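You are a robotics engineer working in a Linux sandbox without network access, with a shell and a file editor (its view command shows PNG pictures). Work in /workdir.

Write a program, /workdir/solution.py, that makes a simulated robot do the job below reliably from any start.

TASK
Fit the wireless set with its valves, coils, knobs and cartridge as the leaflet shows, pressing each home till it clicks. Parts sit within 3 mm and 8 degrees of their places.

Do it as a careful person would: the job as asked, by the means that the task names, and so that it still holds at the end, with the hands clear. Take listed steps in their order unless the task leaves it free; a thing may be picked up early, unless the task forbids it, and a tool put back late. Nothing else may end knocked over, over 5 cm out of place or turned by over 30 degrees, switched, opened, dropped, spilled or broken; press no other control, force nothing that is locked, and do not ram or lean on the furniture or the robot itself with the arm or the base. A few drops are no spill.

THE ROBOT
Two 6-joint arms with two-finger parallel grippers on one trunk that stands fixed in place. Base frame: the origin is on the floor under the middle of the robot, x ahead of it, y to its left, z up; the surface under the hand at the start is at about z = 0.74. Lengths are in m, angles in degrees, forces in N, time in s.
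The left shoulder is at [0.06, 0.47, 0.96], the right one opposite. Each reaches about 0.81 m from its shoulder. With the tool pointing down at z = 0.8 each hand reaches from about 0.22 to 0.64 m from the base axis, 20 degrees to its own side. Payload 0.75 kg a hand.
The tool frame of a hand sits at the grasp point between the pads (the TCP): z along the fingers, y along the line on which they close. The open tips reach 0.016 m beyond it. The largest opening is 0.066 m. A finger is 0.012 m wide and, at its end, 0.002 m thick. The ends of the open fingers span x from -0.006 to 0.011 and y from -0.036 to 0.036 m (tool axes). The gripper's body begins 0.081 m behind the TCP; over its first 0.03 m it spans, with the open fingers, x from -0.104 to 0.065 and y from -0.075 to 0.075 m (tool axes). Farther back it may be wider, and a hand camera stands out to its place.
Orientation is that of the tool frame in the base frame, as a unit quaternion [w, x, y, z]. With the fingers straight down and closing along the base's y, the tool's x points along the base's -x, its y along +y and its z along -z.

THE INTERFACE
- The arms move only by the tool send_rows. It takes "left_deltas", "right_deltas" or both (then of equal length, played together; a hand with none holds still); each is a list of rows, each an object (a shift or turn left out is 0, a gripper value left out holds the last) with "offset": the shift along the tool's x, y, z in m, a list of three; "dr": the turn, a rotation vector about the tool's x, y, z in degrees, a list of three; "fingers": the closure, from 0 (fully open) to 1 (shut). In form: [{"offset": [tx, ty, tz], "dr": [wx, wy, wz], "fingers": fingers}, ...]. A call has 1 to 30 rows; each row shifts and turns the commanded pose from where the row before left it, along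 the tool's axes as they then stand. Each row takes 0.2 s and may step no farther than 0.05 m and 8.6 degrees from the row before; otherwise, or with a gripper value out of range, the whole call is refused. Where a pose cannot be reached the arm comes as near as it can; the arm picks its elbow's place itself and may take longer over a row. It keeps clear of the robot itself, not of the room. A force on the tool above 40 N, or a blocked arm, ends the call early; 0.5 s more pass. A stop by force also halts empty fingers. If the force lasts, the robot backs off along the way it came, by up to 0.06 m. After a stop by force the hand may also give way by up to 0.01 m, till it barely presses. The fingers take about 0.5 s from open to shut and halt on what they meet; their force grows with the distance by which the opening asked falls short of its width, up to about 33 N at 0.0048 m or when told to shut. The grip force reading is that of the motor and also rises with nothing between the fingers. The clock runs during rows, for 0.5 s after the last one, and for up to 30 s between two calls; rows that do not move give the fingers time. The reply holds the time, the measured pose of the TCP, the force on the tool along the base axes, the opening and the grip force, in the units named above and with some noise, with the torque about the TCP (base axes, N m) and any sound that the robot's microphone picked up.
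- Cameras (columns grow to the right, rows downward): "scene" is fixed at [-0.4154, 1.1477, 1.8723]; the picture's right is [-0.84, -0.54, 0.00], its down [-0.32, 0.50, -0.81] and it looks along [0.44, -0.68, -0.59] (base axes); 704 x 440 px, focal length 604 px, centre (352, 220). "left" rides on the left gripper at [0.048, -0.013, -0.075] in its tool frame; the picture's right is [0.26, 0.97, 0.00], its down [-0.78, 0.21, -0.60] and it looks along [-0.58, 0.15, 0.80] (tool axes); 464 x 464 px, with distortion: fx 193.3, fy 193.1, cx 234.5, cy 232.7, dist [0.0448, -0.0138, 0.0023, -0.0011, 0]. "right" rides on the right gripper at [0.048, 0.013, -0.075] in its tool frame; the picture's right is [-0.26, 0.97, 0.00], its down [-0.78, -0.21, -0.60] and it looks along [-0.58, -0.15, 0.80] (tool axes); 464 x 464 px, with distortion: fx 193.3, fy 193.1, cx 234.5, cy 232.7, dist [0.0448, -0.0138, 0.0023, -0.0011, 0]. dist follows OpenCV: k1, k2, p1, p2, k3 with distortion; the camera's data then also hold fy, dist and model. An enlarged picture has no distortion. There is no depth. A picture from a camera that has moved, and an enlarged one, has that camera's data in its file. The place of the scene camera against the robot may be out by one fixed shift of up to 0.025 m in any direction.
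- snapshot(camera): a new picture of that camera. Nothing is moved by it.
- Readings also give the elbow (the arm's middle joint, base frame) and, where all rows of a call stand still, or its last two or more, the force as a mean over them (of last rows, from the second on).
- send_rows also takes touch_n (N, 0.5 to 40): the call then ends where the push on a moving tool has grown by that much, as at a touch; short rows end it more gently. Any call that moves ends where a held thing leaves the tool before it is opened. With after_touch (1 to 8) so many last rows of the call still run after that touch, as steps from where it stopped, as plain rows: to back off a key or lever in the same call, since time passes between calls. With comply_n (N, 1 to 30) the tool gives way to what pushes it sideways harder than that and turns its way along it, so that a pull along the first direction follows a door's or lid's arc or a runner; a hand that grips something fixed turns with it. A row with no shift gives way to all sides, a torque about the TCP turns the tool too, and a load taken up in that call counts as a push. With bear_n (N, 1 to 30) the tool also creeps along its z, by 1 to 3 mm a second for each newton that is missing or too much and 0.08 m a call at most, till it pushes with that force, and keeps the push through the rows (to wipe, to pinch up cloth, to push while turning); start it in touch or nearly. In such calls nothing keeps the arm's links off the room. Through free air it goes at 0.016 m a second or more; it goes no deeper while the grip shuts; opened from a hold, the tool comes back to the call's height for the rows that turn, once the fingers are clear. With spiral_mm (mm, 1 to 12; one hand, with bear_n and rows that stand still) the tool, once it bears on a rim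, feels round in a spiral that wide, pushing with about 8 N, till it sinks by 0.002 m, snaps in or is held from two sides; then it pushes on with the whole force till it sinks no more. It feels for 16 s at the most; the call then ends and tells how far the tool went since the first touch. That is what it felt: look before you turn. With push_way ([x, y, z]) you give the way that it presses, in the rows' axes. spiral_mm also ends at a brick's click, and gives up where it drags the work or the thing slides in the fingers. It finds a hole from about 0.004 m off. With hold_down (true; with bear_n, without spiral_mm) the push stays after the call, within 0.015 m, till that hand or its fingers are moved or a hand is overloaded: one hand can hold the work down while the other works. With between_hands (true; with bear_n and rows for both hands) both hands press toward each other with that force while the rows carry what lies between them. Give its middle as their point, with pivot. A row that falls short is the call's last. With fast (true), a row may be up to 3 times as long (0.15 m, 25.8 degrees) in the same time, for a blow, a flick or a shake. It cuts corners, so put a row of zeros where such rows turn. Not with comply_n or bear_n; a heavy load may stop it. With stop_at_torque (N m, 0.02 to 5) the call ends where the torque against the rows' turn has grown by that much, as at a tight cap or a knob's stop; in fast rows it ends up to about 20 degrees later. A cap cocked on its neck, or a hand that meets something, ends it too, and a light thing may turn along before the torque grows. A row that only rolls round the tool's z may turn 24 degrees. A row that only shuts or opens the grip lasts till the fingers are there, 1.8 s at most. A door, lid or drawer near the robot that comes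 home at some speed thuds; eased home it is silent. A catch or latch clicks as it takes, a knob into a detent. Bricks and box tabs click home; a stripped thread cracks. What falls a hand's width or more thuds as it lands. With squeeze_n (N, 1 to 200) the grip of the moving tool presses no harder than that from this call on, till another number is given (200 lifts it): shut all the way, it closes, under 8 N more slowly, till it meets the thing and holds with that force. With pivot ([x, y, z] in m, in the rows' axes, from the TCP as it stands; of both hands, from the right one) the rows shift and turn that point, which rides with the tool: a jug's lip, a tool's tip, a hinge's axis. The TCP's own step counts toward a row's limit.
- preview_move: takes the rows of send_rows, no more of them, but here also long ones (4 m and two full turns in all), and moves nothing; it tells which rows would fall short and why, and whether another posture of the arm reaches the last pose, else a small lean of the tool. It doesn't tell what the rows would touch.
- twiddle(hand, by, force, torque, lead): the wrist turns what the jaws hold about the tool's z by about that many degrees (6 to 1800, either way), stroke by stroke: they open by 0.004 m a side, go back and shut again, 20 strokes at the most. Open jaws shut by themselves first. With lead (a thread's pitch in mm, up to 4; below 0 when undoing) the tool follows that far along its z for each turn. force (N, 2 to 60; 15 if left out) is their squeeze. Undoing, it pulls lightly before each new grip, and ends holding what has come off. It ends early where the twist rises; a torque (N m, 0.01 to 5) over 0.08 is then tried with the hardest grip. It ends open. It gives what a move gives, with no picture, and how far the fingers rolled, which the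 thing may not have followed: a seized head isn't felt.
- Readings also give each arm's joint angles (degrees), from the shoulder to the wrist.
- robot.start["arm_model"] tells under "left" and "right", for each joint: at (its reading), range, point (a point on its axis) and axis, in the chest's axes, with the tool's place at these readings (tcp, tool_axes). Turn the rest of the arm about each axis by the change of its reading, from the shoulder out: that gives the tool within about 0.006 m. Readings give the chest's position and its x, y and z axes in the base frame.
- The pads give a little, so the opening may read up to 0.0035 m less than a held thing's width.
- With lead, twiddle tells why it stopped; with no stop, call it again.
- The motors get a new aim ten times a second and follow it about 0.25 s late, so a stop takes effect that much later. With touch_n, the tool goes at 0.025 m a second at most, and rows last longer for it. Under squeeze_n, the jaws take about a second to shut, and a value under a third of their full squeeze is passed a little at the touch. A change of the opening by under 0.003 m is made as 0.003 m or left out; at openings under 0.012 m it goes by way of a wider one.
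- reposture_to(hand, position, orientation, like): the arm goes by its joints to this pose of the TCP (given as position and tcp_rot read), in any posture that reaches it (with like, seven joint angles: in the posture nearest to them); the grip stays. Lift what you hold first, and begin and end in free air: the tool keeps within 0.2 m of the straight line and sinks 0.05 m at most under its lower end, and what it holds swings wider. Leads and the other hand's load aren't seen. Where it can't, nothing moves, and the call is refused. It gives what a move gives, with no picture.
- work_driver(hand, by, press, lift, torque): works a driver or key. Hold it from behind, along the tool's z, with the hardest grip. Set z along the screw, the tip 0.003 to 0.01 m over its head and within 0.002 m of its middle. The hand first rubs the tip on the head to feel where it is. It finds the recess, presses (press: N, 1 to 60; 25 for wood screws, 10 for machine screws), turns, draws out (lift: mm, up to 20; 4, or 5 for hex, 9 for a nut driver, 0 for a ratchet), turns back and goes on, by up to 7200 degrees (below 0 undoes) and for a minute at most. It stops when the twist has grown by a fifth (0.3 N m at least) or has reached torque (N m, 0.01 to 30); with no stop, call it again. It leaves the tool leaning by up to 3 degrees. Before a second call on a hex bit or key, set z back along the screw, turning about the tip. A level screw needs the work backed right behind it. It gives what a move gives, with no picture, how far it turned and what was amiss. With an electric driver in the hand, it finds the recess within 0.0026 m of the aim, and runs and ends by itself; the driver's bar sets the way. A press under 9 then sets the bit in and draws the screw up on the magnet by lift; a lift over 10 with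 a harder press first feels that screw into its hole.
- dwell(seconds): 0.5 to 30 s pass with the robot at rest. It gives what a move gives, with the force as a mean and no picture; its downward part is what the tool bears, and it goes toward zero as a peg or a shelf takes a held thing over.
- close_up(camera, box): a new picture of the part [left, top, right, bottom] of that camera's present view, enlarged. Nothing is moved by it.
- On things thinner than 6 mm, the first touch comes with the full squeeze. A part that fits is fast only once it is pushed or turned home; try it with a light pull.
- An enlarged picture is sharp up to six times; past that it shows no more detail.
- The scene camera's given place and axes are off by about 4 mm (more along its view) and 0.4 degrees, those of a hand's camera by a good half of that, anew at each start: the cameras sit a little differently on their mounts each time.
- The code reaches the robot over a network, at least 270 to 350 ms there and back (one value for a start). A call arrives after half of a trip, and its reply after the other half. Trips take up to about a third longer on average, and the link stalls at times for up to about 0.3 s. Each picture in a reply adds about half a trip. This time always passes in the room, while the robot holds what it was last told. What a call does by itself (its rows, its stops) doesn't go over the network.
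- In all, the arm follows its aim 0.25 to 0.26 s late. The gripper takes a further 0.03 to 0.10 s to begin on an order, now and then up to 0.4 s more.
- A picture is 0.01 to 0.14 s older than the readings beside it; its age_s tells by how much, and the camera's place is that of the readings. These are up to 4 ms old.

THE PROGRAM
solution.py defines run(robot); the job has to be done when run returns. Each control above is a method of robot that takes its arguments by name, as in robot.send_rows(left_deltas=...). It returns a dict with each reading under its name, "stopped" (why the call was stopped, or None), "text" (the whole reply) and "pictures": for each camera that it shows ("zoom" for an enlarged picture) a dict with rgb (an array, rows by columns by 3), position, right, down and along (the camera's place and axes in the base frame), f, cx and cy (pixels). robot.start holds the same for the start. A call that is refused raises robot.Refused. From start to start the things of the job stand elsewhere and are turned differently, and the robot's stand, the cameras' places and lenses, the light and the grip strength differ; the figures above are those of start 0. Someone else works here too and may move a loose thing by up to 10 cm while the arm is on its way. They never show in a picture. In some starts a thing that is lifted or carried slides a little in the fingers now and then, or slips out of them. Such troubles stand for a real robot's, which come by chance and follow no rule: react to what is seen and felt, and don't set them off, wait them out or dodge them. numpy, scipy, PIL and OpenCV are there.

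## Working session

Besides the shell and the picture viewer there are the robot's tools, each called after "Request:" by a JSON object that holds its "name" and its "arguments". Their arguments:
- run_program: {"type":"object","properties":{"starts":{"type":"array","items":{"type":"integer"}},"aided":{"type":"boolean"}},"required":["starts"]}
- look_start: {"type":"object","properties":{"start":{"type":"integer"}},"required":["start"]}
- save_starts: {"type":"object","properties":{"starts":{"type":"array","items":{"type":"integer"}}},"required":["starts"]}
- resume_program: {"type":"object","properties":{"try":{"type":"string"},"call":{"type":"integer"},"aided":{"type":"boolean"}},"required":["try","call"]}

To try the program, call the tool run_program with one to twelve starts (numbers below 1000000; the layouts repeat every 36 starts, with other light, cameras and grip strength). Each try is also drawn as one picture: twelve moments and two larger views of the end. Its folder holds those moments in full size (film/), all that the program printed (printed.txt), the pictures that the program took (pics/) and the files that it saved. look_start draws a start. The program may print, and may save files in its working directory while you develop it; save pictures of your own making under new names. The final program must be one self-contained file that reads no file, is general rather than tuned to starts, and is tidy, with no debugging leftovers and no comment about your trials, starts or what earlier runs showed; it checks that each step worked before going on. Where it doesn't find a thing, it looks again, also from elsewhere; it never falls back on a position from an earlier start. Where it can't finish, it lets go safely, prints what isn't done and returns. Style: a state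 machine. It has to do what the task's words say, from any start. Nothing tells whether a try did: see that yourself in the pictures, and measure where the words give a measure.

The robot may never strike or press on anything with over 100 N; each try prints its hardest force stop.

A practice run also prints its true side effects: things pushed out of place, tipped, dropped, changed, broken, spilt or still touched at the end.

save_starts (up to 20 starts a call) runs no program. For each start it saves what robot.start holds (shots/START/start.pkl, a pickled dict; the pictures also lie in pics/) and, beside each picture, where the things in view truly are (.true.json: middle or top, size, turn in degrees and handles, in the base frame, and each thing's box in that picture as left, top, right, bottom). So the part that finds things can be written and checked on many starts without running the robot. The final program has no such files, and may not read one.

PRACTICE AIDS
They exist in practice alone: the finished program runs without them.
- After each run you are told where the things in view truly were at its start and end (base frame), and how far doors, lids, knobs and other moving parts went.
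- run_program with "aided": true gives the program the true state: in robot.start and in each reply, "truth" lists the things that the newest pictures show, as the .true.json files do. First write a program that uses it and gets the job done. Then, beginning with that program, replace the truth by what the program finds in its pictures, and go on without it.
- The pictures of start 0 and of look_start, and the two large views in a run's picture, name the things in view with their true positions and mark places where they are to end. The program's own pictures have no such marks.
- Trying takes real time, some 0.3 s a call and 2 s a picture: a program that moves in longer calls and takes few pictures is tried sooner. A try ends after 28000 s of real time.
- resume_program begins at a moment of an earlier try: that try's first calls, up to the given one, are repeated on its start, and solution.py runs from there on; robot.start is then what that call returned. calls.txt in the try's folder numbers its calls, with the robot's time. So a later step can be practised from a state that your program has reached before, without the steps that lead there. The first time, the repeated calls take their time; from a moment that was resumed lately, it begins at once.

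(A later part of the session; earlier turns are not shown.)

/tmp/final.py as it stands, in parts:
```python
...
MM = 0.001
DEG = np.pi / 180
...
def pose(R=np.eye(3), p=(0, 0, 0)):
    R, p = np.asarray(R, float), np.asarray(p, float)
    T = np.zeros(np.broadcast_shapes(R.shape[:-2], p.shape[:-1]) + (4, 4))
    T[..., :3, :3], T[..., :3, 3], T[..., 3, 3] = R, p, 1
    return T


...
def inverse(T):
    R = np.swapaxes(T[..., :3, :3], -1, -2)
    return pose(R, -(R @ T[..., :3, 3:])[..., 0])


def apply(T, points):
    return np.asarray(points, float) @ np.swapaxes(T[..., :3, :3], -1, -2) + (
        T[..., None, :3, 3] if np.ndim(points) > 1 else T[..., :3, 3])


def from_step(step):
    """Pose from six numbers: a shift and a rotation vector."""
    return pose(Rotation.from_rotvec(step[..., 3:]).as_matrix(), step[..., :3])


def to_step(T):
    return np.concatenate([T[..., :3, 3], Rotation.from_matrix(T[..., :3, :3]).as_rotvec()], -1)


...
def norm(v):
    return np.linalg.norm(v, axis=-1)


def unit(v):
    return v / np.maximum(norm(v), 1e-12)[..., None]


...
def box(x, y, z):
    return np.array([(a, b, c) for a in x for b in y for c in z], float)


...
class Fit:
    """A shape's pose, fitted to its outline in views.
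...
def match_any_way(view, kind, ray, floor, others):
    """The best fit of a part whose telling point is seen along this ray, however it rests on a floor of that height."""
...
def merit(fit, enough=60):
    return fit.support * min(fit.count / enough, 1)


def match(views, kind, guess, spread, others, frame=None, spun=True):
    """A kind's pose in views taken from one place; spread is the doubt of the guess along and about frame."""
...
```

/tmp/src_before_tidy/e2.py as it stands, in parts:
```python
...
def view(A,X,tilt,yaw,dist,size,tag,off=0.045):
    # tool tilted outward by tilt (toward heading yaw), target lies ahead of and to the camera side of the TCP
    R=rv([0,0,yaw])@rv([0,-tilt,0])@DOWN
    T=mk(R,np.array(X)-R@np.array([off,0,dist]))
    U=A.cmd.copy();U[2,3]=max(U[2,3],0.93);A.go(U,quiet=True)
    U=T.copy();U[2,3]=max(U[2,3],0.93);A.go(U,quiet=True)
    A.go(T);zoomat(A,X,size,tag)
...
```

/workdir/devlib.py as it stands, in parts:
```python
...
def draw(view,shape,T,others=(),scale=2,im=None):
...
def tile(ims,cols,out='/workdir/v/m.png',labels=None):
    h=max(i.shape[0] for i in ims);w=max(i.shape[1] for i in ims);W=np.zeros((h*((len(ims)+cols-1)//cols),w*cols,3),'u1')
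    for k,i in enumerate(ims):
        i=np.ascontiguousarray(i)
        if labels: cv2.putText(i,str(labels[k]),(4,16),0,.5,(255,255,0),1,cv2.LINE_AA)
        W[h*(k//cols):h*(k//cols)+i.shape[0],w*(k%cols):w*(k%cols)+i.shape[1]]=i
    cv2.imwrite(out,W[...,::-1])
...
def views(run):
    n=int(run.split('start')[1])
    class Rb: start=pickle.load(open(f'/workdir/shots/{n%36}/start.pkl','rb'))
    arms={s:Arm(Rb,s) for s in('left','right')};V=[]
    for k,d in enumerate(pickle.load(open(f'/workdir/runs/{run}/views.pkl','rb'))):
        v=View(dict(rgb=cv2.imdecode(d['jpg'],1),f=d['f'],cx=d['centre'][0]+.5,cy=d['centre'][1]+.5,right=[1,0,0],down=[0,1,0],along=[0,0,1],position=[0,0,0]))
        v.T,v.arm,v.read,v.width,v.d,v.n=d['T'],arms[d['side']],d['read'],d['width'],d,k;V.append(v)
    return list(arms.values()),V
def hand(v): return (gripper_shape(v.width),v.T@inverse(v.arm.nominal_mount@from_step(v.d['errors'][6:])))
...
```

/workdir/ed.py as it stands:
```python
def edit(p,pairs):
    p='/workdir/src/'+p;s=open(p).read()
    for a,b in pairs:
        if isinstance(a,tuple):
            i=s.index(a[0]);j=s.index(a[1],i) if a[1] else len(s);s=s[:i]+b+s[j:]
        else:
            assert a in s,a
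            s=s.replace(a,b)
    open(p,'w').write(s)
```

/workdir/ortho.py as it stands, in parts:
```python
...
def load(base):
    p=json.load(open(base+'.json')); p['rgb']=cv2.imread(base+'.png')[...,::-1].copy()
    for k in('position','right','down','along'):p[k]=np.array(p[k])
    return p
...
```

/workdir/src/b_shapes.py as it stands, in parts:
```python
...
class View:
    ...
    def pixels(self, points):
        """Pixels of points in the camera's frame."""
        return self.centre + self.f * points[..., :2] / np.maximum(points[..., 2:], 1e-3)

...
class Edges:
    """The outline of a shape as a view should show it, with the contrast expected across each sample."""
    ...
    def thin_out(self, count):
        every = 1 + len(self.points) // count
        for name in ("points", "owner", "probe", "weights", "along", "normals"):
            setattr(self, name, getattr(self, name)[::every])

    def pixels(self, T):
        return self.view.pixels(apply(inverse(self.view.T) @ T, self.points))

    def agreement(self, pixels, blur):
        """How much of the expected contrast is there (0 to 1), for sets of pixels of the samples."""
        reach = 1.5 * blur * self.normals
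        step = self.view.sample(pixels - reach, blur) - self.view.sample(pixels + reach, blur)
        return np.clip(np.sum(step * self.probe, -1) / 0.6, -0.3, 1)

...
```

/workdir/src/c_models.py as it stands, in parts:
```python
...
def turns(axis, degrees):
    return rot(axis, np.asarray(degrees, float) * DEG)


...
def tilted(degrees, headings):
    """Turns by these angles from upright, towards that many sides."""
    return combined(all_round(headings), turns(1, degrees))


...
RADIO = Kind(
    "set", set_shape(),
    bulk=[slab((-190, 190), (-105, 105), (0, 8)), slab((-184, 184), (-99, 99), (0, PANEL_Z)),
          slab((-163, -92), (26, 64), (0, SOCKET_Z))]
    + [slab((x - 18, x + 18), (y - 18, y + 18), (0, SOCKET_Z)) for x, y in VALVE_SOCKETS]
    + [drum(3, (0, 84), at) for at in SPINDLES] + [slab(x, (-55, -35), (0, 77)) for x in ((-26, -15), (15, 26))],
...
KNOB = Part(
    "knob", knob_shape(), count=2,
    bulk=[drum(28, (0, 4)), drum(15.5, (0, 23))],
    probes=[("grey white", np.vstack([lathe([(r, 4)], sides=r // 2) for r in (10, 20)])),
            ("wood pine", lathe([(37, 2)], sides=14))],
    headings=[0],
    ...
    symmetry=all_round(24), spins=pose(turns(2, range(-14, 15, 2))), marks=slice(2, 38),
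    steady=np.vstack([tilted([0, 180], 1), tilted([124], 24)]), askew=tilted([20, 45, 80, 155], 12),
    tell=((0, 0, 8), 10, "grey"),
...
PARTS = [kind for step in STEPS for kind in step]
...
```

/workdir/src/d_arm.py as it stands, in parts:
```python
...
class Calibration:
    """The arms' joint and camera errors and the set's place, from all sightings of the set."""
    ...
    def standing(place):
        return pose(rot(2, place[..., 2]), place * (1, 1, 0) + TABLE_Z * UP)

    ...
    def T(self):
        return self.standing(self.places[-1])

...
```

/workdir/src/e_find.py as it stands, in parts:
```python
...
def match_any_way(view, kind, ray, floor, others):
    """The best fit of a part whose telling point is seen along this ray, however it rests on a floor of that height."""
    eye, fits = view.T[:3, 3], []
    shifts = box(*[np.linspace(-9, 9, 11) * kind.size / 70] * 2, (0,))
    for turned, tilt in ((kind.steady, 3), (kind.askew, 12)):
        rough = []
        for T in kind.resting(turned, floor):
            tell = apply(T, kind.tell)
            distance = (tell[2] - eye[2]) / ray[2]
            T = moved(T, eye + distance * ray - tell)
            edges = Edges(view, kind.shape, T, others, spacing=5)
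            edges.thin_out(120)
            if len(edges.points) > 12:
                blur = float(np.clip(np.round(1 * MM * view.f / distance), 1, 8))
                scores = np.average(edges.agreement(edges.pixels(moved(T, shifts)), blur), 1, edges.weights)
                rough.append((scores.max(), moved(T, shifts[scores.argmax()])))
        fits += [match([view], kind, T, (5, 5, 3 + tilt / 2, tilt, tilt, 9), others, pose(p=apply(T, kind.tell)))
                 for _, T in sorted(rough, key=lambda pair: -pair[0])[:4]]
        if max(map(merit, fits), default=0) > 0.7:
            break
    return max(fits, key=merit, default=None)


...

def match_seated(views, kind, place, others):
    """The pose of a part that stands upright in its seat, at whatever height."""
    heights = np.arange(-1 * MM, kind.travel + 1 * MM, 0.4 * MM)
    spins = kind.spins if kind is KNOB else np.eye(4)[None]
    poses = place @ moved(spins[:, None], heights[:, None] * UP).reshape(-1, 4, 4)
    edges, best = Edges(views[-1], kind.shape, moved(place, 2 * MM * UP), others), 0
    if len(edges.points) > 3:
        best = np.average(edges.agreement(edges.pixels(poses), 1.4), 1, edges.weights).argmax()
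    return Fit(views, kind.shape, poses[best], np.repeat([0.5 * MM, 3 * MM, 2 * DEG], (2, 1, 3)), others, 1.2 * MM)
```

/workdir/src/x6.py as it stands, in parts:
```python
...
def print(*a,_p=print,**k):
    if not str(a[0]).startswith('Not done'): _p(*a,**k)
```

```bash
cd /workdir && grep -n "^class Edges" -A128 src/b_shapes.py | cut -d- -f2- | cut -c1-140
```

```text
185:class Edges:
    """The outline of a shape as a view should show it, with the contrast expected across each sample."""

    def __init__(self, view, shape, T, others=(), spacing=2.5, only=slice(None)):
        to_camera = inverse(view.T) @ T
        eye = inverse(to_camera)[:3, 3]
        keep = shape.outline(eye)
        keep = keep[np.isin(shape.owner[keep], np.arange(len(shape.colours))[only])]
        seen = apply(to_camera, shape.points[keep])
        keep = keep[(seen[:, 2] > 0.02) & view.holds(view.pixels(seen), 3)]
        points, spans = shape.points[keep], shape.spans[keep]
        length = norm(view.pixels(apply(to_camera, points + spans / 2))
                      - view.pixels(apply(to_camera, points - spans / 2)))
        spaced = np.diff(np.floor(np.cumsum(np.minimum(length / spacing, 1))), prepend=0) > 0
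        keep, points, spans = keep[spaced], points[spaced], spans[spaced]
        out = unit(np.cross(points - eye, spans))
        out *= np.sign(np.sum(out * (shape.face_a[keep] + shape.face_b[keep]), 1))[:, None]
        beside = apply(T, points + out * (1.5 * norm(points - eye) / view.f)[:, None])
        depth, behind = np.full(len(keep), np.inf), np.tile(WOOD, (len(keep), 1))
        for other, where in [(shape, T), *others] if len(keep) else []:
            back = inverse(where)
            hit, colour = other.first_hit(apply(back, view.T[:3, 3]), apply(back, beside))
            behind[hit < depth], depth = colour[hit < depth], np.minimum(hit, depth)
        contrast = shape.colours[shape.owner[keep]] - behind
        light = contrast.mean(1, keepdims=True)
        probe = contrast - light + 0.12 * light
        strength = np.sum(probe * contrast, 1)
        good = (depth > 1 - 8 / view.f) & (strength > 0.03)
        self.view, self.points, self.owner = view, points[good], shape.owner[keep][good]
        self.probe = (probe / np.maximum(strength, 0.03)[:, None])[good].astype(np.float32)
        self.weights = (shape.weights[keep] * np.clip(length[spaced] / spacing, 1, 3))[good]
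        self.pixels_per_metre = view.f / np.median(norm(self.points - eye)) if good.any() else 0.0
        here = self.pixels(T)
        self.along = unit(view.pixels(apply(to_camera, self.points + 0.1 * spans[good])) - here)
        self.normals = self.along[:, ::-1] * (1, -1)
        outward = view.pixels(apply(to_camera, self.points + 1e-4 * out[good])) - here
        self.normals *= np.sign(np.sum(self.normals * outward, 1))[:, None]

    def thin_out(self, count):
        every = 1 + len(self.points) // count
        for name in ("points", "owner", "probe", "weights", "along", "normals"):
            setattr(self, name, getattr(self, name)[::every])

    def pixels(self, T):
        return self.view.pixels(apply(inverse(self.view.T) @ T, self.points))

    def agreement(self, pixels, blur):
        """How much of the expected contrast is there (0 to 1), for sets of pixels of the samples."""
        reach = 1.5 * blur * self.normals
        step = self.view.sample(pixels - reach, blur) - self.view.sample(pixels + reach, blur)
        return np.clip(np.sum(step * self.probe, -1) / 0.6, -0.3, 1)

    def search(self, T, reach):
        """The best edge within reach (pixels) across each sample, and how sure it is."""
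        blur = 0.7 if reach < 7 else 1.4
        offsets = blur * np.arange(-np.ceil(reach / blur) - 2, np.ceil(reach / blur) + 3)
        start = self.pixels(T)
        grid = start[:, None] + offsets[None, :, None] * self.normals[:, None]
        colours = sum(self.view.sample(grid + side * self.along[:, None], blur) for side in (-1.2, 0, 1.2)) / 3
        level = np.einsum("nkc,nc->nk", colours, self.probe)
        fall = (level[:, :-2] - level[:, 2:]) * 1.6
        peak = (fall[:, 1:-1] >= fall[:, :-2]) & (fall[:, 1:-1] >= fall[:, 2:])
        merit = np.minimum(fall[:, 1:-1], 1) * peak * np.exp(-0.5 * (offsets[2:-2] / (0.8 * reach)) ** 2)
        best, rows = merit.argmax(1) + 1, np.arange(len(start))
        sure = np.clip((fall[rows, best] - 0.12) / 0.3, 0, 1) * peak[rows, best - 1]
        near = np.exp(colours[rows[:, None], np.clip(best[:, None] + np.arange(-2, 5), 0, len(offsets) - 1)])
        drop = np.einsum("nkc,nc->nk", near[:, :-1] - near[:, 1:], self.probe / near.mean(1))
        drop = np.clip(drop - 0.35 * drop.max(1, keepdims=True), 1e-6, None)
        offset = offsets[best + 1] + blur * drop @ np.arange(-2.5, 3) / drop.sum(1)
        return start + offset[:, None] * self.normals, sure


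class Fit:
    """A shape's pose, fitted to its outline in views.

    spread is the doubt of the guess along and about the axes of frame, the shape's own by default.
    """

    def __init__(self, views, shape, guess, spread, others=(), reach=4 * MM, frame=None, start=None):
        frame = guess if frame is None else frame
        local, prior = inverse(frame) @ guess, np.diag(1 / np.asarray(spread, float) ** 2)
        self.T = guess if start is None else start
        self.count, self.support, self.edges, self.stiffness = 0, 0.0, [], prior
        state = to_step(inverse(frame) @ self.T @ inverse(local))
        for narrowing in (1, 0.6, 0.3, 0.15, 0):
            self.edges = [e for e in (Edges(v, shape, self.T, others) for v in views) if len(e.points) > 3]
            if not self.edges:
                return
            reaches = [max(2.5, narrowing * reach * e.pixels_per_metre) for e in self.edges]
            found = [e.search(self.T, r) for e, r in zip(self.edges, reaches)]
            sure, weights = np.concatenate([s for _, s in found]), np.concatenate([e.weights for e in self.edges])
            scale = np.concatenate([np.full(len(e.points), r) for e, r in zip(self.edges, reaches)])
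            for tight in (0.6, 0.35, 0.2, 0.2):
                trials = frame @ from_step(state + np.vstack([np.zeros(6), 1e-5 * np.eye(6)])) @ local
                misses = np.concatenate([np.sum((e.pixels(trials) - at) * e.normals, -1)
                                         for e, (at, _) in zip(self.edges, found)], 1)
                miss, slope = misses[0], (misses[1:] - misses[0]) / 1e-5
                width = np.maximum(0.7, tight * scale)
                trust = sure * weights / (1 + (miss / width) ** 2) ** 2 / (3 * width) ** 2
                self.stiffness = (slope * trust) @ slope.T + prior
                state = state - np.linalg.solve(self.stiffness, (slope * trust) @ miss + prior @ state)
            self.T = frame @ from_step(state) @ local
        self.met = (sure > 0.3) & (np.abs(miss) < 1.5)
        self.owner = np.concatenate([e.owner for e in self.edges])
        self.count, self.support = int(self.met.sum()), float(np.average(self.met, weights=weights))

    def support_of(self, solids):
        """The share of these solids' outline that was found, and how many samples of it were in view."""
        chosen = (self.owner >= solids.start) & (self.owner < solids.stop) if self.edges else np.zeros(0, bool)
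        return (float(self.met[chosen].mean()) if chosen.any() else 0.0), int(chosen.sum())


def seek(view, shape, guess, spread, others, frame):
    """The pose near the guess at which the outline agrees best, by a random search that narrows step by step."""
    random, local, best = np.random.default_rng(0), inverse(frame) @ guess, np.zeros((1, 6))
    edges, score = Edges(view, shape, guess, others, spacing=3), np.zeros(1)
    edges.thin_out(160)
    if len(edges.points) < 8:
        return guess, 0.0
    for scale, count in ((1, 2000), (0.5, 1000), (0.3, 700), (0.17, 500), (0.1, 500)):
        trials = best[random.integers(len(best), size=count)] + random.normal(size=(count, 6)) * spread * scale
        pixels = edges.pixels(frame @ from_step(trials) @ local)
        blur = float(np.clip(np.round(0.25 * scale * max(spread[:3]) * edges.pixels_per_metre), 1, 8))
        score = np.average(edges.agreement(pixels, blur), 1, edges.weights) - 0.004 * norm(trials / spread) ** 2
        best = trials[np.argsort(-score)[:int(25 * scale) + 2]]
    return frame @ from_step(best[0]) @ local, float(score.max())
```

```bash
cd /workdir && grep -n "def knob_shape" -A16 src/c_models.py; grep -n "def tilted" -A6 src/*.py | cut -d- -f3-; cat > straytest.py <<'E'
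from devlib import *
import re,time
np.set_printoptions(precision=1,suppress=True,linewidth=170)
run='053_start70';arms,V=views(run);true=np.array([539,-46,819])*MM
P=pickle.load(open(f'runs/{run}/plans.pkl','rb'));radio=Calibration.standing(P[-1]['place']);ims=[]
for l in open(f'runs/{run}/trace.txt'):
    if l.startswith('  stray') and 'knob' in l:
        n=int(l.split()[1]);p=np.array(l.split('[')[1].split(']')[0].split(),float)*MM
        if norm((p-true)[:2])<0.04:
            v=V[n];others=[hand(v),(RADIO.shape,radio)];t=time.time()
            f=match_any_way(v,KNOB,unit(p-v.T[:3,3]),p[2]-KNOB.tell_height,others)
            if f: print(n,(p-true)/MM,(apply(f.T,KNOB.middle)-true)/MM,'tilt %.0f merit %.2f  %.1fs'%(np.arccos(f.T[2,2])/DEG,merit(f),time.time()-t));ims.append(cv2.resize(draw(v,KNOB.shape,f.T,others,1),(300,300)))
tile(ims[:20],5)
E
python3 straytest.py
```

```text
54:def knob_shape():
55-    long, short = (decal([(r, w) for r in (inner, 26.6) for w in (-0.45, 0.45)], 4.25) for inner in (21.4, 22.5))
56-    ticks = [(short if k % 3 else long) @ rot(2, k * 10 * DEG).T for k in range(36)]
57-    return Shape([(lathe([(28, 0), (28, 4.25)], sides=36), BLACK, 1), (lathe([(15.3, 4.25), (15.3, 23)]), BLACK, 1)]
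58-                 + [(tick, IVORY, 0.4) for tick in ticks])
59-
60-
61-def cartridge_shape():
62-    return Shape([(lathe([(5.37, -14.45), (5.37, 14.45)], axis=0), YELLOW, 1)]
63-                 + [(lathe([(5.87, 14.45 * side), (5.87, 22.8 * side)], axis=0), STEEL, 0.6) for side in (-1, 1)])
64-
65-
66-def leaflet_shape():
67-    pictures = [[(s, y) for s in (25.5, 101.5) for y in (-57.5, -195)],
68-                [(56.5, 93.5), (105, 68.5), (75, -43), (62.5, -43.5), (23, -17.5)],
69-                [(184, 196.5), (217, 177.5), (197.5, 106.5), (189, 105.5), (161.5, 124)]]
70-    stand = np.vstack([box((0, 190), (-210, 210), (0,)), on_leaflet((300,), (-210, 210))])
src/c_models.py:121:def tilted(degrees, headings):
    """Turns by these angles from upright, towards that many sides."""
    return combined(all_round(headings), turns(1, degrees))


def rim(half_x, half_y, z):
    """Points along the sides of a rectangle."""
156 [ -8.4 -21.2  -3.7] [  1.7 -27.5   5.6] tilt 150 merit 0.14  2.1s
162 [-12.5  18.7  -3.5] [-10.9  16.4   5.2] tilt 162 merit 0.25  2.3s
173 [-18.5  -8.9  -3.6] [ -6.  -14.    2.6] tilt 168 merit 0.41  2.2s
216 [-35.8 -11.6  -3.9] [-50.8 -30.   17.2] tilt 31 merit 0.32  2.0s
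255 [-14.7  13.3  -4. ] [-18.3  11.    5.9] tilt 159 merit 0.21  2.0s
283 [-17.3 -15.4  -3.6] [-15.4 -25.6   6.6] tilt 22 merit 0.19  1.7s
295 [-22.5   0.4  -4. ] [-13.   10.2  -3.7] tilt 149 merit 0.19  1.8s
296 [ 12.5 -12.4  -1.8] [-5.7  2.  -2. ] tilt 147 merit 0.12  1.3s
355 [ 16.7 -13.3  11.3] [  1.3 -19.6  12.8] tilt 37 merit 0.17  1.8s
356 [20.5 -5.4 -4.4] [ -1.9 -25.4   2.3] tilt 89 merit 0.27  1.9s
357 [  0.9 -22.8  -4.2] [-11.3 -29.2   3.8] tilt 122 merit 0.13  1.0s
407 [-13.7   9.3  -3.7] [-20.7  21.    6.2] tilt 126 merit 0.36  1.1s
439 [-6.5 24.6 -3.4] [-3.3 36.7 17.3] tilt 54 merit 0.27  1.8s
489 [-5.7 21.1 -3.8] [ 7.3 26.2  5.4] tilt 141 merit 0.20  2.1s
520 [-23.6  -5.   -3.6] [-29.6  -9.8   9.2] tilt 124 merit 0.15  2.1s
529 [-4.3 23.8 -3.9] [ 1.6 39.7 16.3] tilt 78 merit 0.12  2.0s
604 [ -9.6 -17.1  -4.1] [ -6.9 -24.1   7.3] tilt 48 merit 0.13  2.1s
654 [ -9.4 -15.5  -4.6] [ -1.7 -14.4   3.6] tilt 145 merit 0.31  1.6s
```

```bash
cd /workdir && python3 - <<'E'
import glob,re,numpy as np
# knob entries: grip tilt, support of the in-hand fit, outcome
for d in sorted(glob.glob('runs/04[2357]_*')+glob.glob('runs/053_*')):
    kind=None;out=[];cur=None
    for l in open(d+'/trace.txt'):
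        w=l.split()
        if not w: continue
        if w[0]=='MOVE': kind=w[1];cur=None
        if kind!='knob': continue
        if w[0]=='grip': tilt=w[w.index('tilt')+1]
        if w[0]=='off':
            if cur is None: cur=[tilt,[],''];out.append(cur)
            cur[1].append(float(w[w.index('sup')+1]))
        if w[0]=='ENTRY': cur[2]+='e'
        if w[0]=='PRESSED': cur[2]+='(%s%s)'%(w[2].split('.')[0],'*'*('True' in l))
    bad=[o for o in out if np.median(o[1])<0.62 or len(o[2])>22 or '*' not in o[2]]
    if bad: print(d[5:],' '.join('t%s s%.2f %s'%(o[0],np.median(o[1]),o[2]) for o in bad))
E
```

```text
043_start50 t50 s0.53 e(2)(-2)(-3*)
047_start68 t10 s0.86 e(10)(10)(4)(-0)(-2)(-3*)
053_start70 t49 s0.43 e(11)(11)(11)
```

```bash
cd /workdir && cat > t9.py <<'E'
from devlib import *
np.set_printoptions(precision=1,suppress=True,linewidth=170)
def mm(T): s=to_step(T);return np.r_[s[:3]/MM,s[3:]/DEG]
arms,V=views('053_start70');ims=[]
for n in (114,115,118,124,127,130):
    v=V[n];T=v.d['poses'][0];P=pickle.load(open('runs/053_start70/plans.pkl','rb'));radio=Calibration.standing(P[3]['place'])
    tool=hand(v)[1];others=[hand(v),(RADIO.shape,radio)];frame=pose(tool[:3,:3],apply(T,KNOB.middle));rng=np.random.default_rng(1);R=[]
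    for k in range(40):
        G=frame@from_step(rng.normal(size=6)*np.r_[[3*MM]*3,[4*DEG]*3])@inverse(frame)@T@KNOB.spins[rng.integers(15)]
        f=match([v],KNOB,G,(4,4,4,5,5,5),others,frame);R.append((merit(f),f))
    R.sort(key=lambda r:-r[0]);cam=inverse(T)@v.T
    print(n,'eye in knob',cam[:3,3]/MM,'was',(inverse(tool)@T)[:3,3]/MM,[('%.2f'%m,(inverse(tool)@f.T)[:3,3]/MM,(inverse(tool)@f.T)[:3,2]*57) for m,f in R[:2]],'median %.2f'%R[20][0])
    if n in(115,124,130): ims.append(draw(v,KNOB.shape,R[0][1].T,others,2)[100:700])
tile(ims,2)
E
python3 t9.py
```

```text
114 eye in knob [-79.2 -59.8  28.2] was [13.4 -0.2 21.4] [('0.65', array([12.2,  0. , 19.7]), array([-43.4,   0.3, -37. ])), ('0.62', array([12.2,  0.1, 19.7]), array([-43.4,   0.3, -37. ]))] median 0.38
115 eye in knob [-81.9 -62.   33.3] was [11.5 -1.2 26. ] [('0.52', array([12.4,  0. , 19.3]), array([-43.3,   0.3, -37. ])), ('0.49', array([12.3, -0. , 19.5]), array([-43.3,   0.4, -37.1]))] median 0.34
118 eye in knob [-70.8 -67.3  26.1] was [14.8  1.6 19.6] [('0.52', array([12.4,  0. , 19.2]), array([-43.3,   0.3, -37. ])), ('0.52', array([12.4,  0. , 19.3]), array([-43.3,   0.3, -37.1]))] median 0.32
124 eye in knob [-83.3 -57.8  31.1] was [12.6  1.7 24. ] [('0.57', array([12.4,  0.1, 19.3]), array([-43.3,   0.2, -37.1])), ('0.55', array([12.4,  0. , 19.2]), array([-43.3,   0.2, -37. ]))] median 0.36
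127 eye in knob [-71.1 -72.9  31.5] was [12.4  1.9 24.5] [('0.61', array([12.5,  0. , 19.1]), array([-43.4,   0.1, -37. ])), ('0.60', array([12.4,  0. , 19.1]), array([-43.3,   0.1, -37. ]))] median 0.37
130 eye in knob [-71.  -73.2  31.9] was [12.3  1.9 24.7] [('0.61', array([12.3,  0.1, 19.1]), array([-43.2,  -0.1, -37.2])), ('0.60', array([12.3,  0.1, 19.1]), array([-43.2,  -0.1, -37.2]))] median 0.37
```

View /workdir/v/m.png

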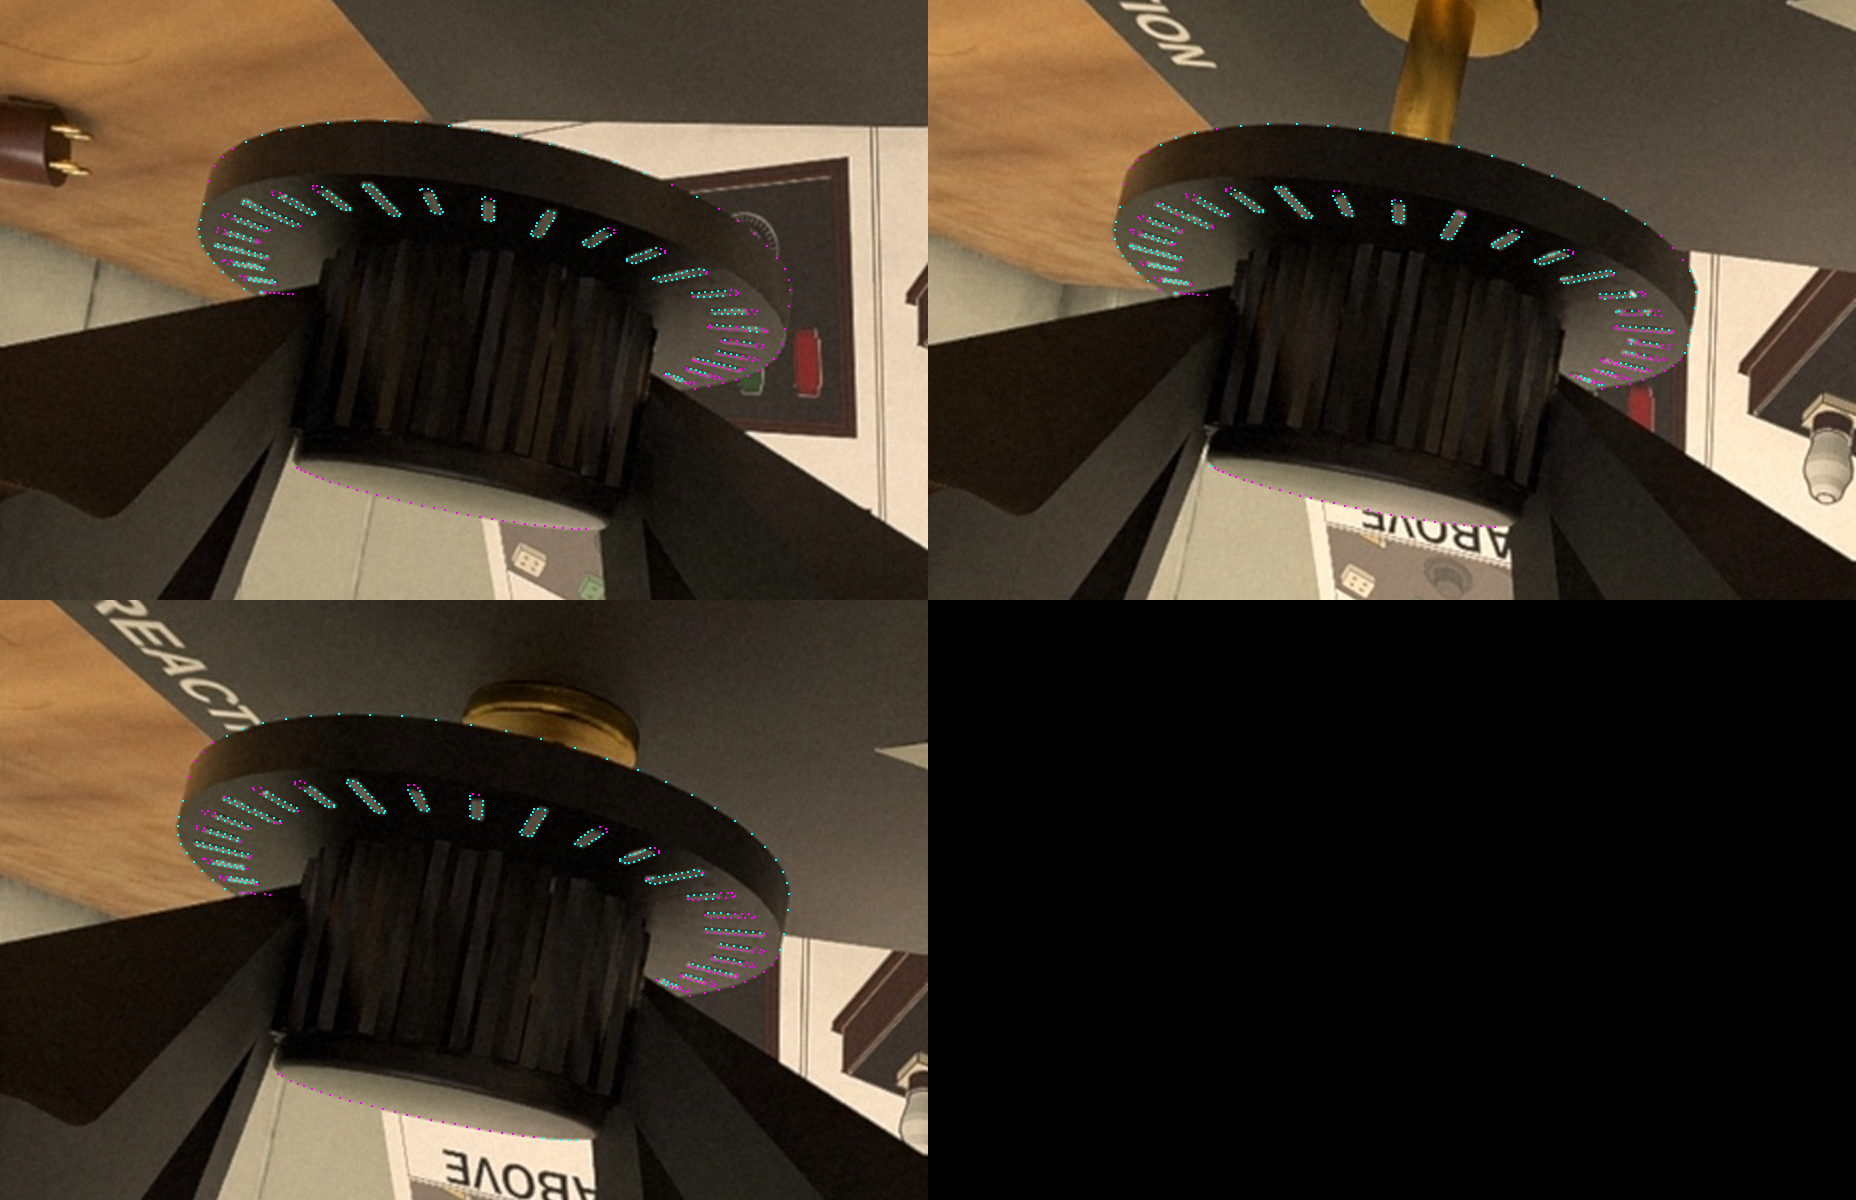

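```bash
cd /workdir && python3 - <<'E'
import glob,re,numpy as np,collections
rows=collections.defaultdict(list);low=[]
for d in sorted(glob.glob('runs/04[2357]_*')+glob.glob('runs/053_*')):
    kind=None
    for l in open(d+'/trace.txt'):
        w=l.split()
        if not w: continue
        if w[0]=='MOVE': kind=w[1]
        if w[0]=='held':
            m=float(w[-1]);rows[kind].append(m)
            if m<0.5: low.append((d[5:],int(w[1]),kind,m))
for k,v in rows.items(): print(k,len(v),np.percentile(v,[0,2,10,50,90]).round(2))
print(low)
# stalled presses: height at which the state gave up without a click, by kind
st=collections.defaultdict(list)
for d in sorted(glob.glob('runs/0[345]*_*')):
    if int(d[5:8])<38: continue
    try: L=open(d+'/trace.txt').read().splitlines()
    except: continue
    kind=None;h=[]
    for l in L:
        w=l.split()
        if not w: continue
        if w[0]=='MOVE': kind=w[1]
        if w[0]=='PRESSED': h.append((float(w[2]),'True' in l))
        if w[0]=='STATE' and w[1] in('let_go','lift_off'):
            if h and not h[-1][1]: st[kind,w[1]].append((round(h[-1][0]),d[5:8]+'/'+d.split('start')[1]))
            h=[]
for k,v in sorted(st.items()): print(k,sorted(v) if k[1]=='let_go' else sorted(collections.Counter(a for a,_ in v).items()))
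E
```

```text
cartridge 82 [0.45 0.46 0.5  0.61 0.71]
knob 194 [0.23 0.32 0.45 0.82 0.9 ]
green 133 [0.58 0.64 0.7  0.79 0.86]
red 113 [0.57 0.62 0.73 0.8  0.84]
valve 328 [0.27 0.44 0.59 0.71 0.79]
[('042_start40', 145, 'knob', 0.42), ('042_start40', 161, 'knob', 0.41), ('042_start41', 95, 'cartridge', 0.45), ('042_start41', 98, 'cartridge', 0.47), ('042_start42', 102, 'cartridge', 0.47), ('043_start49', 87, 'cartridge', 0.45), ('043_start49', 115, 'knob', 0.34), ('043_start49', 268, 'valve', 0.28), ('043_start50', 119, 'knob', 0.36), ('043_start50', 131, 'knob', 0.23), ('043_start50', 134, 'knob', 0.32), ('043_start50', 137, 'knob', 0.31), ('043_start50', 280, 'valve', 0.49), ('043_start52', 97, 'cartridge', 0.49), ('045_start45', 148, 'knob', 0.34), ('045_start45', 151, 'knob', 0.31), ('045_start56', 126, 'knob', 0.28), ('045_start56', 151, 'knob', 0.45), ('045_start56', 309, 'valve', 0.48), ('047_start61', 189, 'knob', 0.45), ('047_start63', 161, 'knob', 0.49), ('047_start66', 260, 'valve', 0.48), ('047_start66', 261, 'valve', 0.37), ('047_start66', 264, 'valve', 0.42), ('047_start66', 267, 'valve', 0.49), ('047_start66', 320, 'valve', 0.38), ('047_start66', 323, 'valve', 0.42), ('047_start66', 339, 'valve', 0.46), ('047_start66', 348, 'valve', 0.49), ('047_start67', 157, 'knob', 0.49), ('047_start68', 100, 'cartridge', 0.49), ('047_start68', 274, 'valve', 0.28), ('047_start68', 275, 'valve', 0.27), ('053_start70', 114, 'knob', 0.35), ('053_start70', 115, 'knob', 0.41), ('053_start70', 118, 'knob', 0.42), ('053_start70', 121, 'knob', 0.4), ('053_start70', 124, 'knob', 0.39), ('053_start70', 127, 'knob', 0.42), ('053_start70', 130, 'knob', 0.4), ('053_start70', 133, 'knob', 0.36), ('053_start70', 136, 'knob', 0.32), ('053_start71', 101, 'cartridge', 0.48)]
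('cartridge', 'let_go') [(-1, '041/23'), (-1, '041/27'), (0, '038/4'), (0, '047/61'), (0, '053/76'), (1, '038/9'), (1, '040/34'), (1, '043/49'), (2, '038/5'), (2, '039/20'), (3, '039/23'), (3, '045/59'), (4, '039/16')]
('cartridge', 'lift_off') [(0, 3), (2, 1)]
('green', 'lift_off') [(12, 2)]
('knob', 'let_go') [(5, '039/23'), (11, '053/70')]
('knob', 'lift_off') [(3, 1), (5, 1), (6, 2), (8, 1), (13, 1), (14, 1)]
('red', 'let_go') [(2, '039/23'), (2, '043/50'), (2, '053/71'), (3, '038/15')]
('red', 'lift_off') [(11, 1), (12, 3)]
('valve', 'let_go') [(3, '039/14'), (4, '047/64'), (5, '043/50'), (6, '040/25')]
('valve', 'lift_off') [(8, 4), (9, 6), (10, 29), (11, 38), (12, 19), (13, 4)]
```

```bash
cd /workdir && python3 - <<'E'
from ed import edit
edit('e_find.py',[
('''    eye, fits = view.T[:3, 3], []
    shifts = box(*[np.linspace(-9, 9, 11) * kind.size / 70] * 2, (0,))
    for turned, tilt in ((kind.steady, 3), (kind.askew, 12)):
        rough = []
''','''    eye, fits = view.T[:3, 3], []
    for turned, tilt, steps in ((kind.steady, 3, 15 if kind is KNOB else 5), (kind.askew, 12, 5)):
        shifts, rough = box(*[np.arange(-steps, steps + 1) * kind.size / 39] * 2, (0,)), []
'''),
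('''def match_seated(''','''def match_anew(view, kind, fit, others, frame):
    """A poor fit may be a false one: start again from poses round it till a good one turns up."""
    random, local = np.random.default_rng(0), inverse(frame) @ fit.T
    for step in random.normal(size=(40, 6)) * np.repeat([3 * MM, 4 * DEG], 3):
        if merit(fit) < 0.6:
            guess = frame @ from_step(step) @ local @ (random.choice(kind.spins) if kind is KNOB else np.eye(4))
            fit = max(fit, match([view], kind, guess, (4, 4, 4, 5, 5, 5), others, frame, kind is KNOB), key=merit)
    return fit


def match_seated(''')])
edit('c_models.py',[('steady=np.vstack([tilted([0, 180], 1), tilted([124], 24)])','steady=np.vstack([turns(2, (0, 3, 7)), tilted([180], 1), tilted([124], 24)])')])
E
python3 straytest.py; python3 -c "
from devlib import *
print(KNOB.size)"
cat > t9.py <<'E'
from devlib import *
import time
np.set_printoptions(precision=1,suppress=True,linewidth=170)
def mm(T): s=to_step(T);return np.r_[s[:3]/MM,s[3:]/DEG]
KN={k.name.split()[0]:k for k in PARTS}
def one(d):
    kind=None;low=[];out=[];ims=[]
    for l in open(d+'/trace.txt'):
        w=l.split()
        if w and w[0]=='MOVE': kind=w[1]
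        if w and w[0]=='held' and float(w[-1])<0.5: low.append((int(w[1]),KN[kind]))
    if not low: return [],[]
    arms,V=views(d[5:]);radio=Calibration.standing(pickle.load(open(d+'/plans.pkl','rb'))[-1]['place'])
    for n,kind in low:
        v=V[n];T=v.d['poses'][0];tool=hand(v)[1];others=[hand(v),(RADIO.shape,radio)];frame=pose(tool[:3,:3],apply(T,kind.middle));t=time.time()
        f0=Fit([v],kind.shape,T,[2*MM]*3+[3*DEG]*3,others,1*MM);f=match_anew(v,kind,f0,others,frame)
        out.append('%s %d %s %.2f->%.2f %s %.0fs'%(d[5:],n,kind.name[:4],merit(f0),merit(f),mm(inverse(frame)@f.T@inverse(T)@frame),time.time()-t))
        if norm(apply(f.T,kind.middle)-apply(T,kind.middle))>1.5*MM and kind is not KNOB: ims+=[draw(v,kind.shape,X,others,1) for X in(T,f.T)]
    return out,ims
from multiprocessing import Pool
R=Pool(2).map(one,sorted(glob.glob('runs/04[2357]_*')+glob.glob('runs/053_*')),1)
print('\n'.join(l for r in R for l in r[0]));tile([i for r in R for i in r[1]][:16],4)
E
OMP_NUM_THREADS=1 python3 t9.py
```

```text
156 [ -8.4 -21.2  -3.7] [ -2.6 -38.9  13.2] tilt 42 merit 0.28  2.3s
162 [-12.5  18.7  -3.5] [-11.6  16.9   5.4] tilt 152 merit 0.29  2.4s
173 [-18.5  -8.9  -3.6] [ -5.1 -12.3   0.7] tilt 168 merit 0.34  2.4s
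216 [-35.8 -11.6  -3.9] [-22.3 -17.6  -3.7] tilt 177 merit 0.23  2.3s
255 [-14.7  13.3  -4. ] [-17.6  10.5   4.9] tilt 160 merit 0.24  2.3s
283 [-17.3 -15.4  -3.6] [-14.2 -25.9   6.2] tilt 22 merit 0.18  1.6s
295 [-22.5   0.4  -4. ] [-17.   13.7   6.1] tilt 152 merit 0.20  1.8s
296 [ 12.5 -12.4  -1.8] [8.8 4.5 6.7] tilt 124 merit 0.12  1.4s
355 [ 16.7 -13.3  11.3] [-7.2 -8.8 18.6] tilt 123 merit 0.23  1.6s
356 [20.5 -5.4 -4.4] [ -8.7 -37.2   2.7] tilt 124 merit 0.09  1.6s
357 [  0.9 -22.8  -4.2] [-18.5 -28.5   4.5] tilt 121 merit 0.22  1.1s
407 [-13.7   9.3  -3.7] [-20.6  36.4  18.1] tilt 55 merit 0.32  1.1s
439 [-6.5 24.6 -3.4] [ 4.9 13.6 -0.1] tilt 178 merit 0.20  2.1s
489 [-5.7 21.1 -3.8] [ 6.  34.2 19.5] tilt 154 merit 0.22  2.4s
520 [-23.6  -5.   -3.6] [-24.8 -21.4   9.8] tilt 145 merit 0.18  2.4s
529 [-4.3 23.8 -3.9] [ 9.3  7.9 -1.9] tilt 177 merit 0.13  2.3s
604 [ -9.6 -17.1  -4.1] [ -8.8 -26.   10.1] tilt 49 merit 0.15  2.3s
654 [ -9.4 -15.5  -4.6] [ -1.6 -13.3   2.2] tilt 145 merit 0.38  1.7s
0.06053924347066125
042_start40 145 knob 0.40->0.69 [-0.3  0.1 -3.6 -2.1 -4.   0.5] 2s
042_start40 161 knob 0.40->0.40 [-0.   0.  -0.1 15.5  0.3 12.6] 9s
042_start41 95 cart 0.46->0.46 [-0.2 -0.2  0.3  4.1 -0.4 -1.2] 3s
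042_start41 98 cart 0.45->0.49 [-0.5 -0.3  0.5 -5.4 -0.  -0.9] 4s
042_start42 102 cart 0.46->0.51 [ 1.   0.1 -1.6  5.2  3.   1.3] 4s
043_start49 87 cart 0.48->0.49 [-0.  -0.   0.1  2.2 -0.1  0.8] 3s
043_start49 115 knob 0.34->0.55 [-0.8  0.  -1.4 -0.1 -4.3  0. ] 9s
043_start49 268 valv 0.27->0.28 [-0.1 -0.   0.3  1.  -1.9 -0. ] 4s
043_start50 119 knob 0.35->0.49 [-2.5 -2.7  0.3  7.6 -6.6  4. ] 9s
043_start50 131 knob 0.22->0.44 [-2.7  0.5  1.6  9.1  4.7  4.9] 9s
043_start50 134 knob 0.33->0.45 [-2.2  0.1  0.9 -3.3  6.  -3.9] 8s
043_start50 137 knob 0.31->0.45 [-1.9  0.5  1.1 -5.5  4.  -4. ] 8s
043_start50 280 valv 0.50->0.50 [ 4.5  1.5  0.4 -9.3  2.5 -0.9] 3s
043_start52 97 cart 0.43->0.49 [-1.1 -0.1  1.8 -1.7 -3.8 -0.7] 3s
045_start45 148 knob 0.35->0.53 [-0.9 -0.  -2.8 -7.7 -5.2 -6.4] 8s
045_start45 151 knob 0.30->0.54 [-1.5 -0.  -3.1 -9.2 -2.6 -6.2] 8s
045_start56 126 knob 0.28->0.41 [ 0.5  2.  -0.9 -5.3  0.1 -3.1] 7s
045_start56 151 knob 0.45->0.48 [-0.2  0.2  0.4  0.9  0.2  9.5] 6s
045_start56 309 valv 0.67->0.67 [-0.1  0.1  1.3 -0.8  0.9 -0.6] 0s
047_start61 189 knob 0.45->0.47 [-0.  -0.   0.1 -1.6 -0.1 -9.8] 5s
047_start63 161 knob 0.43->0.45 [-0.8  0.6  1.6 -1.4 -0.3 -1. ] 6s
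047_start66 260 valv 0.44->0.52 [ 0.1 -0.3 -0.5 -2.8 -0.7 -1.1] 4s
047_start66 261 valv 0.51->0.53 [-0.2 -0.1  1.  -1.7  0.7 -1.3] 3s
047_start66 264 valv 0.48->0.51 [-0.3 -0.1  2.1 -1.1  1.4 -1.3] 3s
047_start66 267 valv 0.55->0.56 [-0.2 -0.3  1.  -1.3  0.7 -0.2] 4s
047_start66 320 valv 0.57->0.61 [-0.2 -0.3  1.7  4.7  0.8  3.8] 1s
047_start66 323 valv 0.54->0.61 [ 0.5 -1.   0.7  1.2 -2.   2.4] 0s
047_start66 339 valv 0.56->0.66 [-0.1 -1.1  3.8 -0.1  0.1  1.5] 0s
047_start66 348 valv 0.49->0.61 [ 0.3 -0.6  3.1  2.  -1.3  2.1] 0s
047_start67 157 knob 0.48->0.49 [-0.1 -0.1  0.2  0.2 -0.   0.1] 8s
047_start68 100 cart 0.48->0.48 [-0.1 -0.   0.2 -0.  -0.3 -0.1] 3s
047_start68 274 valv 0.23->0.32 [-0.1  0.   1.5 -0.7 -1.   0.5] 4s
047_start68 275 valv 0.10->0.38 [ 0.4  1.1 -4.  -5.9 -8.6 -0.6] 3s
053_start70 114 knob 0.36->0.61 [-0.8  0.1 -2.3 -8.7 -4.1 -6.3] 4s
053_start70 115 knob 0.35->0.38 [ 0.   0.2 -2.4 -0.2 -1.7  0.3] 9s
053_start70 118 knob 0.36->0.52 [-1.8 -1.5 -1.2 -5.  -5.5 -3.8] 8s
053_start70 121 knob 0.37->0.55 [-1.8 -1.5 -1.1 -5.3 -5.5 -3.6] 8s
053_start70 124 knob 0.37->0.54 [ 0.2 -1.5 -5.3  2.2 -3.3  0.5] 8s
053_start70 127 knob 0.39->0.59 [ 0.4 -1.6 -5.9 -6.2 -3.2 -6.6] 9s
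053_start70 130 knob 0.37->0.61 [ 0.5 -1.6 -6.1 -6.4 -3.3 -6.8] 1s
053_start70 133 knob 0.29->0.59 [-0.5 -0.9 -4.9  1.5 -6.4  0.4] 8s
053_start70 136 knob 0.29->0.63 [-0.5 -0.9 -5.1  1.5 -6.9  0.6] 8s
053_start71 101 cart 0.46->0.51 [-0.1 -0.1  0.2 -3.9 -0.4  0.6] 3s
```

```bash
cd /workdir && cat > t10.py <<'E'
from devlib import *
import time
np.set_printoptions(precision=2,suppress=True,linewidth=170)
run='053_start70';arms,V=views(run);true=np.array([539,-46,819])*MM
P=pickle.load(open(f'runs/{run}/plans.pkl','rb'));radio=Calibration.standing(P[-1]['place']);ims=[]
for n in (156,162,173,255,295,407):
    v=V[n];others=[hand(v),(RADIO.shape,radio)];T=pose(p=true-KNOB.middle);fr=pose(p=true)
    f=match([v],KNOB,T,(5,5,3,5,5,9),others,fr);m0=merit(f);f=match_anew(v,KNOB,f,others,fr)
    e=Edges(v,KNOB.shape,f.T,others,spacing=5);e.thin_out(120);blur=float(np.clip(np.round(1*MM*e.pixels_per_metre),1,8))
    a=e.agreement(e.pixels(f.T),blur);tick=e.owner>=2
    print(n,'%.2f %.2f'%(m0,merit(f)),(apply(f.T,KNOB.middle)-true)/MM,'tilt %.0f'%(np.arccos(f.T[2,2])/DEG),'blur',blur,'rough',np.average(a,0,e.weights).round(2),'outline',a[~tick].mean().round(2),(~tick).sum(),'ticks',a[tick].mean().round(2),tick.sum())
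    ims.append(draw(v,KNOB.shape,f.T,others,1))
tile(ims,3)
E
python3 t10.py; grep -n "CLASSES = " -A14 src/b_shapes.py; grep -n "def likeness" -A22 src/b_shapes.py
```

```text
156 0.72 0.72 [-0.27  1.96 -0.08] tilt 4 blur 4.0 rough 0.36 outline 0.52 33 ticks 0.14 66
162 0.88 0.88 [-1.02  2.21  0.62] tilt 4 blur 4.0 rough 0.52 outline 0.66 32 ticks 0.28 77
173 0.83 0.83 [-1.52  0.68 -1.44] tilt 3 blur 4.0 rough 0.47 outline 0.63 30 ticks 0.22 85
255 0.87 0.87 [-0.83  3.38 -0.69] tilt 3 blur 4.0 rough 0.42 outline 0.49 32 ticks 0.25 78
295 0.90 0.90 [-0.91  2.49 -0.46] tilt 4 blur 3.0 rough 0.68 outline 0.71 25 ticks 0.57 89
407 0.89 0.89 [-1.37  3.01  0.22] tilt 3 blur 3.0 rough 0.52 outline 0.71 18 ticks 0.26 69
21:CLASSES = {"wood": (WOOD, 0.07, 0.12, 0.3), "pine": (PINE, 0.05, 0.1, 0.2), "red": (RED, 0.25, 0.15, 0.5),
22-           "green": (GREEN, 0.2, 0.2, 0.5), "yellow": (YELLOW, 0.12, 0.25, 0.5), "brown": (BROWN, 0.15, 0.12, 0.35),
23-           "grey": (PANEL, 0.09, 0.12, 0.45), "white": (IVORY, 0.09, 0.12, 0.3)}
24-
25-
26-def blurred(layer, width):
27-    """A wide blur, worked out on every fourth pixel."""
28-    coarse = cv2.GaussianBlur(layer[::4, ::4].astype(np.float32), (0, 0), width / 4)
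29-    return cv2.resize(coarse, layer.shape[::-1])
30-
31-
32-def box(x, y, z):
33-    return np.array([(a, b, c) for a in x for b in y for c in z], float)
34-
35-
114:    def likeness(self, names):
115-        """For each pixel, how surely it belongs to one of these classes."""
116-        return sum(self.classes[name] for name in names.split())
117-
118-    @cached_property
119-    def classes(self):
120-        """The colour classes, with the table top as white balance; also fine marks and wood paler than the table."""
121-        hues = hue(self.tones(0.7))
122-        cast = hues[::4, ::4].reshape(-1, 3) - hue(WOOD)
123-        wooden = np.all(np.abs(cast) < (0.15, 0.2, 0.6), 1)
124-        hues = hues - (np.median(cast[wooden], 0) if wooden.mean() > 0.05 else 0)
125-        odds = {name: np.exp(-0.5 * np.sum(((hues - hue(colour)) / np.float32(spread)) ** 2, -1))
126-                for name, (colour, *spread) in CLASSES.items()}
127-        total = sum(odds.values()) + 0.003
128-        classes = {name: layer / total for name, layer in odds.items()}
129-        light, wood = np.ascontiguousarray(hues[..., 2], np.float32), classes["wood"] + classes["pine"]
130-        classes["marks"] = np.clip(2.5 * cv2.morphologyEx(light, cv2.MORPH_TOPHAT, np.ones((5, 5))) - 0.3, 0, 1)
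131-        level = np.inf
132-        for _ in range(3):
133-            weights = wood * (light < level + 0.1) + 1e-6
134-            level = blurred(light * weights, 32) / blurred(weights, 32)
135-        classes["pale"] = np.clip((light - level - 0.09) / 0.1, 0, 1) * (wood + classes["white"])
136-        classes["table"] = wood * (1 - classes["pale"])
```

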